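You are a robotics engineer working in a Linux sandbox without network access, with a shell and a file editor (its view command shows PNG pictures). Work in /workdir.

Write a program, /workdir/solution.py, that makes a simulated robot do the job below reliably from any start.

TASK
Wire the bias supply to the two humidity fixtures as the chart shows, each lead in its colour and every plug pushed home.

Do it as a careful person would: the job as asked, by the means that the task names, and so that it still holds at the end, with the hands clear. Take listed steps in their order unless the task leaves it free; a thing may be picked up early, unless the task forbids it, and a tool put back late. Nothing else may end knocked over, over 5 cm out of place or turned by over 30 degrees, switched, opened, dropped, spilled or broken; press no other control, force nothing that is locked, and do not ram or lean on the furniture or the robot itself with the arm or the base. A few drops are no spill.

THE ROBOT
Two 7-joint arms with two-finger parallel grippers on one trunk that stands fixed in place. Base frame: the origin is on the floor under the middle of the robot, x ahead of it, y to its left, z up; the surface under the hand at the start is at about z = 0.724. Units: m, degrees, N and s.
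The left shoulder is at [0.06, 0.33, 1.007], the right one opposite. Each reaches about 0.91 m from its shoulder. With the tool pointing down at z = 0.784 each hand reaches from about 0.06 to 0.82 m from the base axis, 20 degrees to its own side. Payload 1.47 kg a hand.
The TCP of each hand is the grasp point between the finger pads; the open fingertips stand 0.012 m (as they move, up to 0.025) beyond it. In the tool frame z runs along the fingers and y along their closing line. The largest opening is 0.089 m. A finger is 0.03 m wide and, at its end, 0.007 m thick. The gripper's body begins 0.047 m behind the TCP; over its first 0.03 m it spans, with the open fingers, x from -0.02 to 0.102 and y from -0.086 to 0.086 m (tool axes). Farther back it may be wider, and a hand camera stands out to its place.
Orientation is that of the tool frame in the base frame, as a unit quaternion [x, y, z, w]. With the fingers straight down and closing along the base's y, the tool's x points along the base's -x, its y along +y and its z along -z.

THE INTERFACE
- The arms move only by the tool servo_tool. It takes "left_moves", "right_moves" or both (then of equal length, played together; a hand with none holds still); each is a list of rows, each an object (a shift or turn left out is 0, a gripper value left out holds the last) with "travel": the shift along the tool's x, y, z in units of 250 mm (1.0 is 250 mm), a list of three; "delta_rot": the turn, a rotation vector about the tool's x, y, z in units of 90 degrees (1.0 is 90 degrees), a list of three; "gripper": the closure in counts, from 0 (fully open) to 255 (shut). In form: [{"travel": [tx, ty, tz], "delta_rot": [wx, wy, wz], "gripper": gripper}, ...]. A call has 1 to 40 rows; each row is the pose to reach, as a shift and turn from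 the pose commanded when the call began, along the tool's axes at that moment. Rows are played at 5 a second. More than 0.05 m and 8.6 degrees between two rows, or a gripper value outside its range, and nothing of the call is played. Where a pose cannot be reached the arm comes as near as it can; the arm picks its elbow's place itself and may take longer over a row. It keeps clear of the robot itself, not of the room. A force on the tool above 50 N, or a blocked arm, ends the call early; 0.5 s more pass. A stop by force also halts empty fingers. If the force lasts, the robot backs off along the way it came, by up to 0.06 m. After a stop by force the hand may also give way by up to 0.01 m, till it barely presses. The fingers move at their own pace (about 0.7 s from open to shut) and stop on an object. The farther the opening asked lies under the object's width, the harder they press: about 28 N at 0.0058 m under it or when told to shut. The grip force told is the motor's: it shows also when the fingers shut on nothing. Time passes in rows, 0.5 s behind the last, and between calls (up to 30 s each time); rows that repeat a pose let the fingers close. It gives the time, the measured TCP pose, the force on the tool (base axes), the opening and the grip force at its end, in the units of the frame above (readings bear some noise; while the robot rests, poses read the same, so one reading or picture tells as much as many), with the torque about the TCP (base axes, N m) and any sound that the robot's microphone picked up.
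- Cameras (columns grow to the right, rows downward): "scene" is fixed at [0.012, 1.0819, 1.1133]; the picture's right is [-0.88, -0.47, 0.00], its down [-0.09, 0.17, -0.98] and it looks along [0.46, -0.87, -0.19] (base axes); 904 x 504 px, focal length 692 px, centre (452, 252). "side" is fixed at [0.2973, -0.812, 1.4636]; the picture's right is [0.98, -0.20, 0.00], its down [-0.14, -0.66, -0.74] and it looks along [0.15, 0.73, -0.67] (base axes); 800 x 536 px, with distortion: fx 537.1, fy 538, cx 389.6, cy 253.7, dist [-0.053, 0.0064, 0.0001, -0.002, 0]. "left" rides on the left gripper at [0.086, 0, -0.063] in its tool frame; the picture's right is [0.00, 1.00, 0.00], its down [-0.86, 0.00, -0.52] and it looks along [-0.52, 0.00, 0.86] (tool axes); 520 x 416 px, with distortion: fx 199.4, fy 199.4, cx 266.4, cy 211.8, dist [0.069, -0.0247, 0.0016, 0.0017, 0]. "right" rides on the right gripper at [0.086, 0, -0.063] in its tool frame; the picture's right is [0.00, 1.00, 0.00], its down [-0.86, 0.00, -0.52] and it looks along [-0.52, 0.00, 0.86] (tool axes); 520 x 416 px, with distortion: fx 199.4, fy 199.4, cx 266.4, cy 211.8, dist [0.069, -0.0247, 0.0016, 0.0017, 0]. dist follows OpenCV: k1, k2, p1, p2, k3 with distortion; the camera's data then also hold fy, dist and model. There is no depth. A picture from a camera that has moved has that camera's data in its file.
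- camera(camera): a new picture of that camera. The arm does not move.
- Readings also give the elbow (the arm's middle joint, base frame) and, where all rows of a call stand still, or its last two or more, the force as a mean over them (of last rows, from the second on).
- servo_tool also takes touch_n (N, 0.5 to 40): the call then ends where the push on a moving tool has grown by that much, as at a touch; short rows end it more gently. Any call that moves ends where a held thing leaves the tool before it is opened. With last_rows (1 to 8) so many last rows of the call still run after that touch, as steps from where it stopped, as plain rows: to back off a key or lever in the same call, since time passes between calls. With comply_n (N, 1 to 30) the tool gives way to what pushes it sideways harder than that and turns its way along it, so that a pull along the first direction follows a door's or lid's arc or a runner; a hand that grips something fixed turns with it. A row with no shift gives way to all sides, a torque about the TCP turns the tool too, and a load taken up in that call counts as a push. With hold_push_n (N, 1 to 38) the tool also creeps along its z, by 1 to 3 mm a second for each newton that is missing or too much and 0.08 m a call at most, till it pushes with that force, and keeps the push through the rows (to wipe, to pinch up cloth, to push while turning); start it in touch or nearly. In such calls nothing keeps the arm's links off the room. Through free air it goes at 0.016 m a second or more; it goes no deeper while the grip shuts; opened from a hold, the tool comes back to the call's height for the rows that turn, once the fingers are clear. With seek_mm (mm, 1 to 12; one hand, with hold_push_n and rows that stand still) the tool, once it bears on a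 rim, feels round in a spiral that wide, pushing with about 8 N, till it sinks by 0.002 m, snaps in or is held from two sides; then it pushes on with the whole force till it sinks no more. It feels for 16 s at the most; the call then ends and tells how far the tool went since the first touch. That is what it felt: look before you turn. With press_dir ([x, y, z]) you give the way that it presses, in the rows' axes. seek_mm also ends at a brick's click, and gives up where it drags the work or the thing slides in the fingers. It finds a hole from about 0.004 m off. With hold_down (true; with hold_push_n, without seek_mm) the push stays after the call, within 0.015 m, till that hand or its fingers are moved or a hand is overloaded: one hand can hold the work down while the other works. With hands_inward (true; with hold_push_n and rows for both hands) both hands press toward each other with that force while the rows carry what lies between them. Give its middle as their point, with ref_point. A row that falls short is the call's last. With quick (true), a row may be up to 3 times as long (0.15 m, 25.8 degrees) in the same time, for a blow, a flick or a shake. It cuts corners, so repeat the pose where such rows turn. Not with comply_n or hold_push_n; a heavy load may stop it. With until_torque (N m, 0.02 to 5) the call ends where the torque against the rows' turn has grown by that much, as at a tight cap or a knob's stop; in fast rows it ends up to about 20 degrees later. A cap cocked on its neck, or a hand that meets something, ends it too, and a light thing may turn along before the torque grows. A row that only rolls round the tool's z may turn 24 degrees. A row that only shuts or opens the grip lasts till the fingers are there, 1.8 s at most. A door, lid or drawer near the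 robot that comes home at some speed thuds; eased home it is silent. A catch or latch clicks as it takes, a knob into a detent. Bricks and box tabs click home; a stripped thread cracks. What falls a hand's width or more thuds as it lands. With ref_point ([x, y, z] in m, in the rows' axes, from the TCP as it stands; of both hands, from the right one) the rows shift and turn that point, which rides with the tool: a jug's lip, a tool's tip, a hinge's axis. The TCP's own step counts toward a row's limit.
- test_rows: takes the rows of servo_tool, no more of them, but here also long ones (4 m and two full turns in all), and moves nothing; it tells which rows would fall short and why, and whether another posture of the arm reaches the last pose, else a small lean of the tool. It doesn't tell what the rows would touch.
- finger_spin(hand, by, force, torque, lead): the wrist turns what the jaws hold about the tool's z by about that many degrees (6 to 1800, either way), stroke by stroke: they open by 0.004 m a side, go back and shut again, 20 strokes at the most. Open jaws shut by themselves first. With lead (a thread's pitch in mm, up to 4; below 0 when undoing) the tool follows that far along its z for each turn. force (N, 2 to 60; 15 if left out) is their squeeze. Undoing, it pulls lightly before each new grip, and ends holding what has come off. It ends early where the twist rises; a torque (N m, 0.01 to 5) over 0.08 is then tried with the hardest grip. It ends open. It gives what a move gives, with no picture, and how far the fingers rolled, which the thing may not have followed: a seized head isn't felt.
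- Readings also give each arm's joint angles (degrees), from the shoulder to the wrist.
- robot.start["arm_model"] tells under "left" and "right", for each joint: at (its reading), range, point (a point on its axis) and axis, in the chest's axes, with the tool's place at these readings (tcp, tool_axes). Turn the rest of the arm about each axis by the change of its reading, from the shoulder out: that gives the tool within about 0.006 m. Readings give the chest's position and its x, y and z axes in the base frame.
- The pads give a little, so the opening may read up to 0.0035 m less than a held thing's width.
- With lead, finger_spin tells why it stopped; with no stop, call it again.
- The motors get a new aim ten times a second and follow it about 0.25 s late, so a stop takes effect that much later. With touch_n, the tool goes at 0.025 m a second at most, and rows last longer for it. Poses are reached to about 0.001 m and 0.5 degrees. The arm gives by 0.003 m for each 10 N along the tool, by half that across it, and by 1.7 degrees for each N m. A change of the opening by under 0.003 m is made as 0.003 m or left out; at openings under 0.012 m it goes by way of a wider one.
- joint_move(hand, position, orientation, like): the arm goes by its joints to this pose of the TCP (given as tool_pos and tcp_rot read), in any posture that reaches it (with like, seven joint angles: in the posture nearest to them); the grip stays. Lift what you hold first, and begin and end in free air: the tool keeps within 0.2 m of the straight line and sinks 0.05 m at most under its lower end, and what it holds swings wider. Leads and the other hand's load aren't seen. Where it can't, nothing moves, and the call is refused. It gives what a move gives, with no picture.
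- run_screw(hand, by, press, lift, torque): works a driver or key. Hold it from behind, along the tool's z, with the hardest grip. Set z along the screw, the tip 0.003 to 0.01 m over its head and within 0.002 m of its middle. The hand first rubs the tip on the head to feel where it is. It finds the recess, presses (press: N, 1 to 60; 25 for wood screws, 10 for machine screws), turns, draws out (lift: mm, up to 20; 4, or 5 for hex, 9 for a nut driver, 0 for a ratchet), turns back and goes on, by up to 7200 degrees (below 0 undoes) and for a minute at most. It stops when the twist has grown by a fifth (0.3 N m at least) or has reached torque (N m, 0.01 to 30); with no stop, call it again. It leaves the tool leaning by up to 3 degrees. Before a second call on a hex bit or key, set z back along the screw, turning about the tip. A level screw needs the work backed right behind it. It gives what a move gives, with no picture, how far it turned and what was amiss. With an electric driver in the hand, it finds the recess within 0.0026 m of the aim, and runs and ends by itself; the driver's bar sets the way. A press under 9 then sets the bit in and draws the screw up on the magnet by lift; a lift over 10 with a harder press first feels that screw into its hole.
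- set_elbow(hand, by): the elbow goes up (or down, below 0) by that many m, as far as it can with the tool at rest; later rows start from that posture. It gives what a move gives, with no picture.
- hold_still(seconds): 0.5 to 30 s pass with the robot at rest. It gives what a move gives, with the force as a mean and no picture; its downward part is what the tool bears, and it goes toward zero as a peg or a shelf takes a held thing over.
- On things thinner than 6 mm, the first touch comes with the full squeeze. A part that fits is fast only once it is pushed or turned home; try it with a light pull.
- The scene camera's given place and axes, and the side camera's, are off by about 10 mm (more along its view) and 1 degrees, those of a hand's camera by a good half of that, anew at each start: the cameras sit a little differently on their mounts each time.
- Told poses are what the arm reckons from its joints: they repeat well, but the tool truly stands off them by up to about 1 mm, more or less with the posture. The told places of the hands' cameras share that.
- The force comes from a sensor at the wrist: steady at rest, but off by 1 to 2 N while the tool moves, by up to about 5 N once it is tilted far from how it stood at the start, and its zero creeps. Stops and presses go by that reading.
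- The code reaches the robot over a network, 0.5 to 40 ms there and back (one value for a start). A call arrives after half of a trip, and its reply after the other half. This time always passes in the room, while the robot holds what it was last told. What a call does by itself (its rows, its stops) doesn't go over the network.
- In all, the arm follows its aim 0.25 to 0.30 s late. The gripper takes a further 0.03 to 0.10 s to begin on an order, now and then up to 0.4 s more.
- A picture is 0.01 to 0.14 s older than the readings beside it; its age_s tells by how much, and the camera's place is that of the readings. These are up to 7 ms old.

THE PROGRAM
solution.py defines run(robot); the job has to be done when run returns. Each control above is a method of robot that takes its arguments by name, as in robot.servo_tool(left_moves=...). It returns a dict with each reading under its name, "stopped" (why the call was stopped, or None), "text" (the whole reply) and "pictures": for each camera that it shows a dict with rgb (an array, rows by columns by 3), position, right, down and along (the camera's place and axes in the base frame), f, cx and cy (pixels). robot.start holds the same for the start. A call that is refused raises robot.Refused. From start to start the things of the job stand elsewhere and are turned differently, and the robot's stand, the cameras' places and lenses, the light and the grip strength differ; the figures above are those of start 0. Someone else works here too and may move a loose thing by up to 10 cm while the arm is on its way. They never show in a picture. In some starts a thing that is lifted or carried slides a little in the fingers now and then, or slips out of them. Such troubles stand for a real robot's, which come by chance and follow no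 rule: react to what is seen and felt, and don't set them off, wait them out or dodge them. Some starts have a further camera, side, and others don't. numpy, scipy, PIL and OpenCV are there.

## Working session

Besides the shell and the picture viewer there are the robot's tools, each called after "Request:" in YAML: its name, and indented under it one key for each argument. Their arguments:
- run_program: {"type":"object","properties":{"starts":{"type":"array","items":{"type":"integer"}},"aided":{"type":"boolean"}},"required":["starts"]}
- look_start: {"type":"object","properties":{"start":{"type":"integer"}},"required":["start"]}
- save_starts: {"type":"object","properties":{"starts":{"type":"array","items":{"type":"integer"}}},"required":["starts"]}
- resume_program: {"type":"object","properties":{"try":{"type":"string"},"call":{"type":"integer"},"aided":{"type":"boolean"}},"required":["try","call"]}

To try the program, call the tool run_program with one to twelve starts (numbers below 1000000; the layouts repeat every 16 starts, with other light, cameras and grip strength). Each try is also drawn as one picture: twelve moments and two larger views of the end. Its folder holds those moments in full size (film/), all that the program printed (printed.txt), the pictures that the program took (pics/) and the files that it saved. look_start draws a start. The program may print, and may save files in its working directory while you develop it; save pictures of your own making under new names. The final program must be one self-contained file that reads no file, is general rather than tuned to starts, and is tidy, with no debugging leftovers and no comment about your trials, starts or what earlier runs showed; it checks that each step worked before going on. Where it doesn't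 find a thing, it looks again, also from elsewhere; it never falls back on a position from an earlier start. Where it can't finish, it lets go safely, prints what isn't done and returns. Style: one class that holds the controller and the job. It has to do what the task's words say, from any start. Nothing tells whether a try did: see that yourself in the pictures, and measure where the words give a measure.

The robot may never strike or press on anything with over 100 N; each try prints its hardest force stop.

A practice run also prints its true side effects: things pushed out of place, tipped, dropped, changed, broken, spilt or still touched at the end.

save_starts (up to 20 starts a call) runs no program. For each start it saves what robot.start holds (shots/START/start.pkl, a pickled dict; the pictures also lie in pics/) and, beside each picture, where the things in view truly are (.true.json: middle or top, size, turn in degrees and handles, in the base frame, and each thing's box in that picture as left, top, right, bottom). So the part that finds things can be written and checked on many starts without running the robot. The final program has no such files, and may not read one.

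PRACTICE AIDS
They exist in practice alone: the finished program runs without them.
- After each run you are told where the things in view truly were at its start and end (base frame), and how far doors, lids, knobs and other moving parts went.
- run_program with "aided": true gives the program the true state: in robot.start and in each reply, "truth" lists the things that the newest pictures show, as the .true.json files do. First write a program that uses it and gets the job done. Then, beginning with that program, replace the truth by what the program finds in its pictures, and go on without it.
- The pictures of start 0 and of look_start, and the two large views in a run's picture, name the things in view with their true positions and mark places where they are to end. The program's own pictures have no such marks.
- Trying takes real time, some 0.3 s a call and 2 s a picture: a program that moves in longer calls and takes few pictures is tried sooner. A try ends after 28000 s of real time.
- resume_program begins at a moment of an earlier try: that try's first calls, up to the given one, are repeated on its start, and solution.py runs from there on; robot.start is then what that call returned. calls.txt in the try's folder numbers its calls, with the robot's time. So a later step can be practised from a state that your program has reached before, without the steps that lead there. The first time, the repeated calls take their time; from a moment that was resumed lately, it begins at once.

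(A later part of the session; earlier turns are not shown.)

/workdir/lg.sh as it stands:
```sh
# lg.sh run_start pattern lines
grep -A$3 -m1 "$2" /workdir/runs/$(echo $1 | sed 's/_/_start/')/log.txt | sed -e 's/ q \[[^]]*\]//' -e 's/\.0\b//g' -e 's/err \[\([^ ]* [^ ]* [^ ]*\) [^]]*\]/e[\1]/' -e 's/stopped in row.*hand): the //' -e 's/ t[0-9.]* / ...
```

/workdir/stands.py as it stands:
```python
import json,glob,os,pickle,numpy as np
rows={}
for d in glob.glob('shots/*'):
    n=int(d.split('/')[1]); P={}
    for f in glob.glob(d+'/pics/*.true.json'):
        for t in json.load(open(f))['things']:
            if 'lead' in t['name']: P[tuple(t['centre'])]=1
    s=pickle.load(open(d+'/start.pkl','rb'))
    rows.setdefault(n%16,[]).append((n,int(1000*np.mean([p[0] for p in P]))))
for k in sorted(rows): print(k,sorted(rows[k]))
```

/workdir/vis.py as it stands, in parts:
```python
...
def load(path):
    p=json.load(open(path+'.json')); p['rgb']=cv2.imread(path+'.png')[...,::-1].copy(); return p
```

Request:
save_starts:
  starts: [111,127,143,159,175,113,129,145,161,177,112,128,144,160,176,107,123,139,155,171]

```text
shots/111: start.pkl, pics/000_scene.true.json, pics/000_right.true.json, pics/000_left.true.json, pics/000_side.true.json
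shots/127: start.pkl, pics/000_scene.true.json, pics/000_right.true.json, pics/000_left.true.json, pics/000_side.true.json
shots/143: start.pkl, pics/000_scene.true.json, pics/000_right.true.json, pics/000_left.true.json, pics/000_side.true.json
shots/159: start.pkl, pics/000_scene.true.json, pics/000_right.true.json, pics/000_left.true.json, pics/000_side.true.json
shots/175: start.pkl, pics/000_scene.true.json, pics/000_right.true.json, pics/000_left.true.json, pics/000_side.true.json
shots/113: start.pkl, pics/000_scene.true.json, pics/000_right.true.json, pics/000_left.true.json, pics/000_side.true.json
shots/129: start.pkl, pics/000_scene.true.json, pics/000_right.true.json, pics/000_left.true.json, pics/000_side.true.json
shots/145: start.pkl, pics/000_scene.true.json, pics/000_right.true.json, pics/000_left.true.json, pics/000_side.true.json
shots/161: start.pkl, pics/000_scene.true.json, pics/000_right.true.json, pics/000_left.true.json, pics/000_side.true.json
shots/177: start.pkl, pics/000_scene.true.json, pics/000_right.true.json, pics/000_left.true.json, pics/000_side.true.json
shots/112: start.pkl, pics/000_scene.true.json, pics/000_right.true.json, pics/000_left.true.json, pics/000_side.true.json
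shots/128: start.pkl, pics/000_scene.true.json, pics/000_right.true.json, pics/000_left.true.json, pics/000_side.true.json
shots/144: start.pkl, pics/000_scene.true.json, pics/000_right.true.json, pics/000_left.true.json, pics/000_side.true.json
shots/160: start.pkl, pics/000_scene.true.json, pics/000_right.true.json, pics/000_left.true.json, pics/000_side.true.json
shots/176: start.pkl, pics/000_scene.true.json, pics/000_right.true.json, pics/000_left.true.json, pics/000_side.true.json
shots/107: start.pkl, pics/000_scene.true.json, pics/000_right.true.json, pics/000_left.true.json, pics/000_side.true.json
shots/123: start.pkl, pics/000_scene.true.json, pics/000_right.true.json, pics/000_left.true.json, pics/000_side.true.json
shots/139: start.pkl, pics/000_scene.true.json, pics/000_right.true.json, pics/000_left.true.json, pics/000_side.true.json
shots/155: start.pkl, pics/000_scene.true.json, pics/000_right.true.json, pics/000_left.true.json, pics/000_side.true.json
shots/171: start.pkl, pics/000_scene.true.json, pics/000_right.true.json, pics/000_left.true.json, pics/000_side.true.json
```

Request:
save_starts:
  starts: [102,118,134,103,119,135,104,120,136,105,121,137,106,122,110,126,114,130,115,131]

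```text
shots/102: start.pkl, pics/000_scene.true.json, pics/000_right.true.json, pics/000_left.true.json, pics/000_side.true.json
shots/118: start.pkl, pics/000_scene.true.json, pics/000_right.true.json, pics/000_left.true.json, pics/000_side.true.json
shots/134: start.pkl, pics/000_scene.true.json, pics/000_right.true.json, pics/000_left.true.json, pics/000_side.true.json
shots/103: start.pkl, pics/000_scene.true.json, pics/000_right.true.json, pics/000_left.true.json, pics/000_side.true.json
shots/119: start.pkl, pics/000_scene.true.json, pics/000_right.true.json, pics/000_left.true.json, pics/000_side.true.json
shots/135: start.pkl, pics/000_scene.true.json, pics/000_right.true.json, pics/000_left.true.json, pics/000_side.true.json
shots/104: start.pkl, pics/000_scene.true.json, pics/000_right.true.json, pics/000_left.true.json, pics/000_side.true.json
shots/120: start.pkl, pics/000_scene.true.json, pics/000_right.true.json, pics/000_left.true.json, pics/000_side.true.json
shots/136: start.pkl, pics/000_scene.true.json, pics/000_right.true.json, pics/000_left.true.json, pics/000_side.true.json
shots/105: start.pkl, pics/000_scene.true.json, pics/000_right.true.json, pics/000_left.true.json, pics/000_side.true.json
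shots/121: start.pkl, pics/000_scene.true.json, pics/000_right.true.json, pics/000_left.true.json, pics/000_side.true.json
shots/137: start.pkl, pics/000_scene.true.json, pics/000_right.true.json, pics/000_left.true.json, pics/000_side.true.json
shots/106: start.pkl, pics/000_scene.true.json, pics/000_right.true.json, pics/000_left.true.json, pics/000_side.true.json
shots/122: start.pkl, pics/000_scene.true.json, pics/000_right.true.json, pics/000_left.true.json, pics/000_side.true.json
shots/110: start.pkl, pics/000_scene.true.json, pics/000_right.true.json, pics/000_left.true.json, pics/000_side.true.json
shots/126: start.pkl, pics/000_scene.true.json, pics/000_right.true.json, pics/000_left.true.json, pics/000_side.true.json
shots/114: start.pkl, pics/000_scene.true.json, pics/000_right.true.json, pics/000_left.true.json, pics/000_side.true.json
shots/130: start.pkl, pics/000_scene.true.json, pics/000_right.true.json, pics/000_left.true.json, pics/000_side.true.json
shots/115: start.pkl, pics/000_scene.true.json, pics/000_right.true.json, pics/000_left.true.json, pics/000_side.true.json
shots/131: start.pkl, pics/000_scene.true.json, pics/000_right.true.json, pics/000_left.true.json, pics/000_side.true.json
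```

```bash
cd /workdir && python stands.py
```

```text
0 [(0, 415), (112, 415), (128, 514), (144, 514), (160, 514), (176, 514)]
1 [(1, 395), (113, 395), (129, 395), (145, 395), (161, 395), (177, 395)]
2 [(2, 341), (114, 341), (130, 341)]
3 [(3, 346), (115, 346), (131, 346)]
4 [(4, 414), (100, 414), (116, 414), (132, 414), (148, 414), (164, 414)]
5 [(5, 418), (101, 477), (117, 418), (133, 477), (149, 418), (165, 477)]
6 [(6, 407), (102, 407), (118, 407), (134, 407)]
7 [(7, 406), (103, 406), (119, 406), (135, 406)]
8 [(8, 410), (104, 410), (120, 410), (136, 410)]
9 [(9, 381), (105, 381), (121, 381), (137, 381)]
10 [(10, 365), (106, 365), (122, 365)]
11 [(11, 477), (107, 477), (123, 477), (139, 477), (155, 378), (171, 477)]
12 [(12, 431), (108, 431), (124, 431), (140, 431), (156, 431), (172, 431)]
13 [(13, 439), (109, 439), (125, 499), (141, 439), (157, 439), (173, 499)]
14 [(14, 386), (110, 386), (126, 386)]
15 [(15, 412), (111, 412), (127, 412), (143, 412), (159, 412), (175, 412)]
```

```bash
cd /workdir && sh lg.sh 010_29 "SEEN 47" 14 330; python kin.py | cut -c1-200; python - <<'E'
import pickle,numpy as np
M=pickle.load(open('/workdir/shots/0/start.pkl','rb'))['arm_model']['left']
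print(M['range'])
E
```

```text
SEEN 47 yellow->5 at [-66, 210] 12 crowd 95 cord 21
PULL ('right', -1, 0.12, '[-127.9 196.2 0 17]', '[-165 0]') 0.1
  #338 r [-127.9 196.2 80 17 0 0] e[0.5 -0 0.6] gap 20.8/0 F [0.3, -0.5, 0.4]   
  #339 r [-127.9 196.2 22 17 0 0] e[0.6 -0.1 2.3] gap 20.8/0 F [0.5, -0.6, 1]  force on the tool changed by as much as was asked; the  
  #340 r [-127.3 196.1 24.8 16.8 -0.1 0] e[0 0 -0.5] gap 20.8/0 F [0.6, -0.5, 0.7]   
  #341 r [-127.3 196.1 24.7 16.8 -0.1 0] e[0 0 -0.3] gap 3.1/28 F [0.5, -0.7, 0.5]   
  #342 r [-127.3 196.1 32.7 16.8 -0.1 0] e[-0 -0.2 0.4] gap 3.1/28 F [0.5, -0.6, 0.1]   
  #343 r [-292.9 196.2 43 17 0 0] e[122.1 -1.6 0.1] gap 3.1/27 F [3.1, -1.3, 0.3]  force on the tool changed by as much as was asked; the  
  #344 r [-170.9 194.6 43.1 17.2 -0 -0.1] e[0 0.9 0.2] gap 21.3/0 F [2.9, -0.4, 0.4]   
  #345 r [-335.1 -401.9 235.4 -58.3 0 0] e[174.4 567.6 -116] gap 60.8/0 F [5.4, 0.9, -2]  force on the tool passed its limit at 77 N (the reading 
  #346 rest right -1
  #347 l [-66.6 264.7 150 0 -20 0] e[0.6 -0 -0.3] gap 88.9/0 F [0.8, 0.6, 0.5]   
  #349 view 48 left
  found [('w', -67, 266, 12, 1.54), ('w', -95, 213, 16, 1.51)]
SEEN 48 yellow->A3 at [-67, 266] 12 crowd 36 cord 51
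home 30 [-143.   38.  142.  141.  -23.   72. -152.] [-0.04  0.44  1.26]
home 45 [-128.   47.  132.  140.  -34.   78. -142.] [-0.03  0.5   1.23]
0.25 [([-111, 35, 92, 167, -70, 37, -133], 0), ([-110, 65, 88, 165, -85, 65, -126], 0)]
0.3 [([-95, 35, 82, 158, -67, 38, -133], 0), ([-99, 65, 85, 156, -84, 66, -126], 0)]
0.4 [([-71, 39, 67, 139, -60, 41, -138], 0), ([-81, 67, 80, 137, -80, 67, -129], 0)]
0.5 [([-52, 45, 55, 118, -53, 46, -145], 0), ([-65, 69, 76, 116, -76, 69, -135], 0)]
0.6 [([-36, 54, 45, 93, -45, 54, -154], 0), ([-49, 73, 71, 90, -72, 72, -144], 0)]
0.7 [([-18, 70, 38, 53, -38, 67, -166], 0), ([-26, 81, 67, 51, -68, 78, -159], 0)]
0.74 [([-7, 83, 36, 23, -37, 76, -173], 4), ([-11, 88, 67, 23, -68, 81, -169], 5)]
0.76 [([-7, 84, 36, 23, -38, 72, -173], 23), ([-11, 88, 67, 23, -69, 78, -169], 24)]
34.278987771358906
32.1634578613394
40.397297743636265
[[-175.0, 175.0], [-116.0, 118.0], [-175.0, 175.0], [-3.0, 181.0], [-175.0, 175.0], [-95.0, 178.0], [-175.0, 175.0]]
```

```bash
cd /workdir && for a in "20 62" "40 41" "41 27" "32 60" "27 48" "32 42"; do set -- $a; echo == $a; grep -A9 -m1 "SEEN $2" runs/010_start$1/log.txt | tail -4 | cut -c1-190; done
```

```text
== 20 62
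  #460 t814.5 r [-46.1 54.1 70.3 0.0 0.0 0.0] err [-0.0 -0.2 -0.5 0.1 -0.0 -0.1] gap 12.4/28 F [1.4, -0.8, -0.5] q [75, 70, -73, 83, 67, 77, 170]   
  #461 t815.2 r [-46.1 54.1 62.3 0.0 0.0 0.0] err [0.4 0.2 -0.2 0.1 -0.1 -0.1] gap 12.4/28 F [1.4, -0.7, -0.5] q [75, 70, -73, 83, 68, 76, 170]   
  #462 t816.5 r [-24.1 54.1 62.3 0.0 0.0 0.0] err [-2.5 0.2 -0.7 -0.0 -0.5 -0.2] gap 11.9/28 F [-6.1, -1.9, 0.3] q [70, 73, -73, 76, 68, 79, 172]   
  #463 t817.5 r [-18.1 53.6 64.7 0.0 0.6 0.0] err [-4.9 0.5 -3.2 -0.0 -1.1 0.1] gap 11.9/28 F [-11.6, -1.5, -0.5] q [69, 73, -72, 75, 68, 79, 172]   
== 40 41
  #301 t473.9 r [-46.1 54.0 70.1 0.0 0.0 0.0] err [0.4 -0.4 0.3 0.1 -0.1 -0.2] gap 12.0/28 F [0.1, 0.0, -0.5] q [81, 75, -82, 102, 77, 79, 173]   
  #302 t474.6 r [-46.1 54.0 62.1 0.0 0.0 0.0] err [0.2 -0.4 -0.3 0.1 -0.1 -0.2] gap 12.0/28 F [-0.0, 0.1, -0.4] q [81, 76, -81, 102, 77, 78, 173]   
  #303 t476.0 r [-24.1 54.0 62.1 0.0 0.0 0.0] err [-10.2 1.2 -1.2 0.0 -1.7 0.1] gap 12.0/28 F [-27.3, -3.8, 7.6] q [77, 75, -80, 98, 76, 80, 173]   
  #304 t477.4 r [-46.1 54.0 62.1 0.0 0.0 0.0] err [-0.1 -0.2 -0.2 0.1 -0.3 0.2] gap 12.0/28 F [-0.1, 0.1, -0.6] q [81, 76, -81, 103, 78, 79, 172]   
== 41 27
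  #162 t299.8 r [-46.0 54.1 72.7 0.0 0.0 0.0] err [0.8 -0.9 0.2 -0.2 -0.2 -0.0] gap 12.1/28 F [-0.0, 0.3, -0.1] q [86, 81, -88, 104, 82, 86, 172]   
  #163 t300.5 r [-46.0 54.1 64.7 0.0 0.0 0.0] err [0.8 0.0 0.3 -0.3 0.1 -0.1] gap 12.1/28 F [0.6, -0.3, 0.1] q [86, 81, -87, 104, 82, 85, 172]   
  #164 t301.8 r [-24.0 54.1 64.7 0.0 0.0 0.0] err [-12.3 1.2 -0.7 -0.3 -1.8 -0.4] gap 12.1/28 F [-32.2, -5.3, 7.7] q [83, 82, -86, 100, 82, 87, 172]   
  #165 t303.0 r [-46.0 54.1 64.7 0.0 0.0 0.0] err [0.2 -0.7 0.2 -0.1 0.1 0.1] gap 12.1/28 F [0.1, 0.3, -0.5] q [86, 81, -87, 105, 82, 85, 171]   
== 32 60
  #545 t999.2 r [-46.1 54.0 70.7 0.0 0.0 0.0] err [-0.5 0.1 0.3 0.3 0.2 -0.1] gap 12.0/27 F [0.7, -1.3, -0.1] q [56, 81, -77, 55, 75, 85, 175]   
  #546 t999.9 r [-46.1 54.0 62.7 0.0 0.0 0.0] err [-0.5 0.4 -0.3 -0.3 0.2 -0.1] gap 12.0/28 F [0.6, -1.3, 0.1] q [56, 82, -76, 55, 75, 84, 176]   
  #547 t1000.9 r [-24.1 54.0 62.7 0.0 0.0 0.0] err [-18.2 1.8 -0.0 0.2 0.0 0.2] gap 12.0/27 F [0.4, -1.3, 0.0] q [55, 90, -94, 52, 93, 93, 175]   OUT
  #548 t1001.9 r [-36.2 55.8 64.7 0.2 0.6 0.2] err [-2.7 0.8 -0.8 0.5 0.1 -0.3] gap 12.0/28 F [0.6, -1.2, -0.2] q [55, 90, -94, 52, 93, 92, 175]   OUT
== 27 48
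  #420 t760.3 r [-46.1 54.0 69.8 0.0 0.0 0.0] err [1.2 -0.6 -0.6 -0.4 -0.2 0.0] gap 11.9/27 F [-0.1, -0.6, -0.6] q [85, 72, -80, 95, 73, 79, 164]   
  #421 t761.0 r [-46.1 54.0 61.8 0.0 0.0 0.0] err [0.7 -0.5 -0.5 -0.4 -0.2 0.0] gap 11.9/28 F [-0.3, -0.1, -0.2] q [85, 73, -79, 96, 74, 78, 164]   
  #422 t762.4 r [-24.1 54.0 61.8 0.0 0.0 0.0] err [-1.9 -0.5 -0.3 0.2 -0.2 0.0] gap 11.9/28 F [-8.5, -1.1, 2.1] q [81, 73, -78, 90, 73, 79, 165]   
  #423 t763.3 r [-18.1 53.6 64.8 0.0 0.6 0.0] err [-5.7 -0.1 -2.8 0.2 -1.2 -0.2] gap 11.9/28 F [-15.8, -1.1, 1.2] q [80, 74, -79, 89, 74, 80, 165]   
== 32 42
  #322 t571.5 r [-46.1 18.0 70.6 0.0 0.0 0.0] err [-0.4 0.4 -0.2 0.3 0.0 0.1] gap 12.0/28 F [0.4, -0.9, 0.2] q [54, 74, -66, 61, 64, 78, 172]   
  #323 t572.2 r [-46.1 18.0 62.6 0.0 0.0 0.0] err [-0.1 0.4 0.2 0.3 0.0 0.1] gap 12.0/28 F [0.3, -0.7, 0.4] q [54, 74, -65, 61, 64, 77, 172]   
  #324 t573.6 r [-24.1 18.0 62.6 0.0 0.0 0.0] err [-2.6 -0.0 -0.9 -0.3 -0.5 0.0] gap 12.0/28 F [-5.9, -1.5, 0.6] q [48, 79, -69, 48, 68, 82, 176]   
  #325 t574.5 r [-18.1 17.7 64.7 0.0 0.6 0.0] err [-6.2 0.6 -2.7 -0.3 -1.3 0.2] gap 12.0/28 F [-16.2, -2.4, 0.9] q [48, 83, -76, 46, 75, 86, 176]   
```

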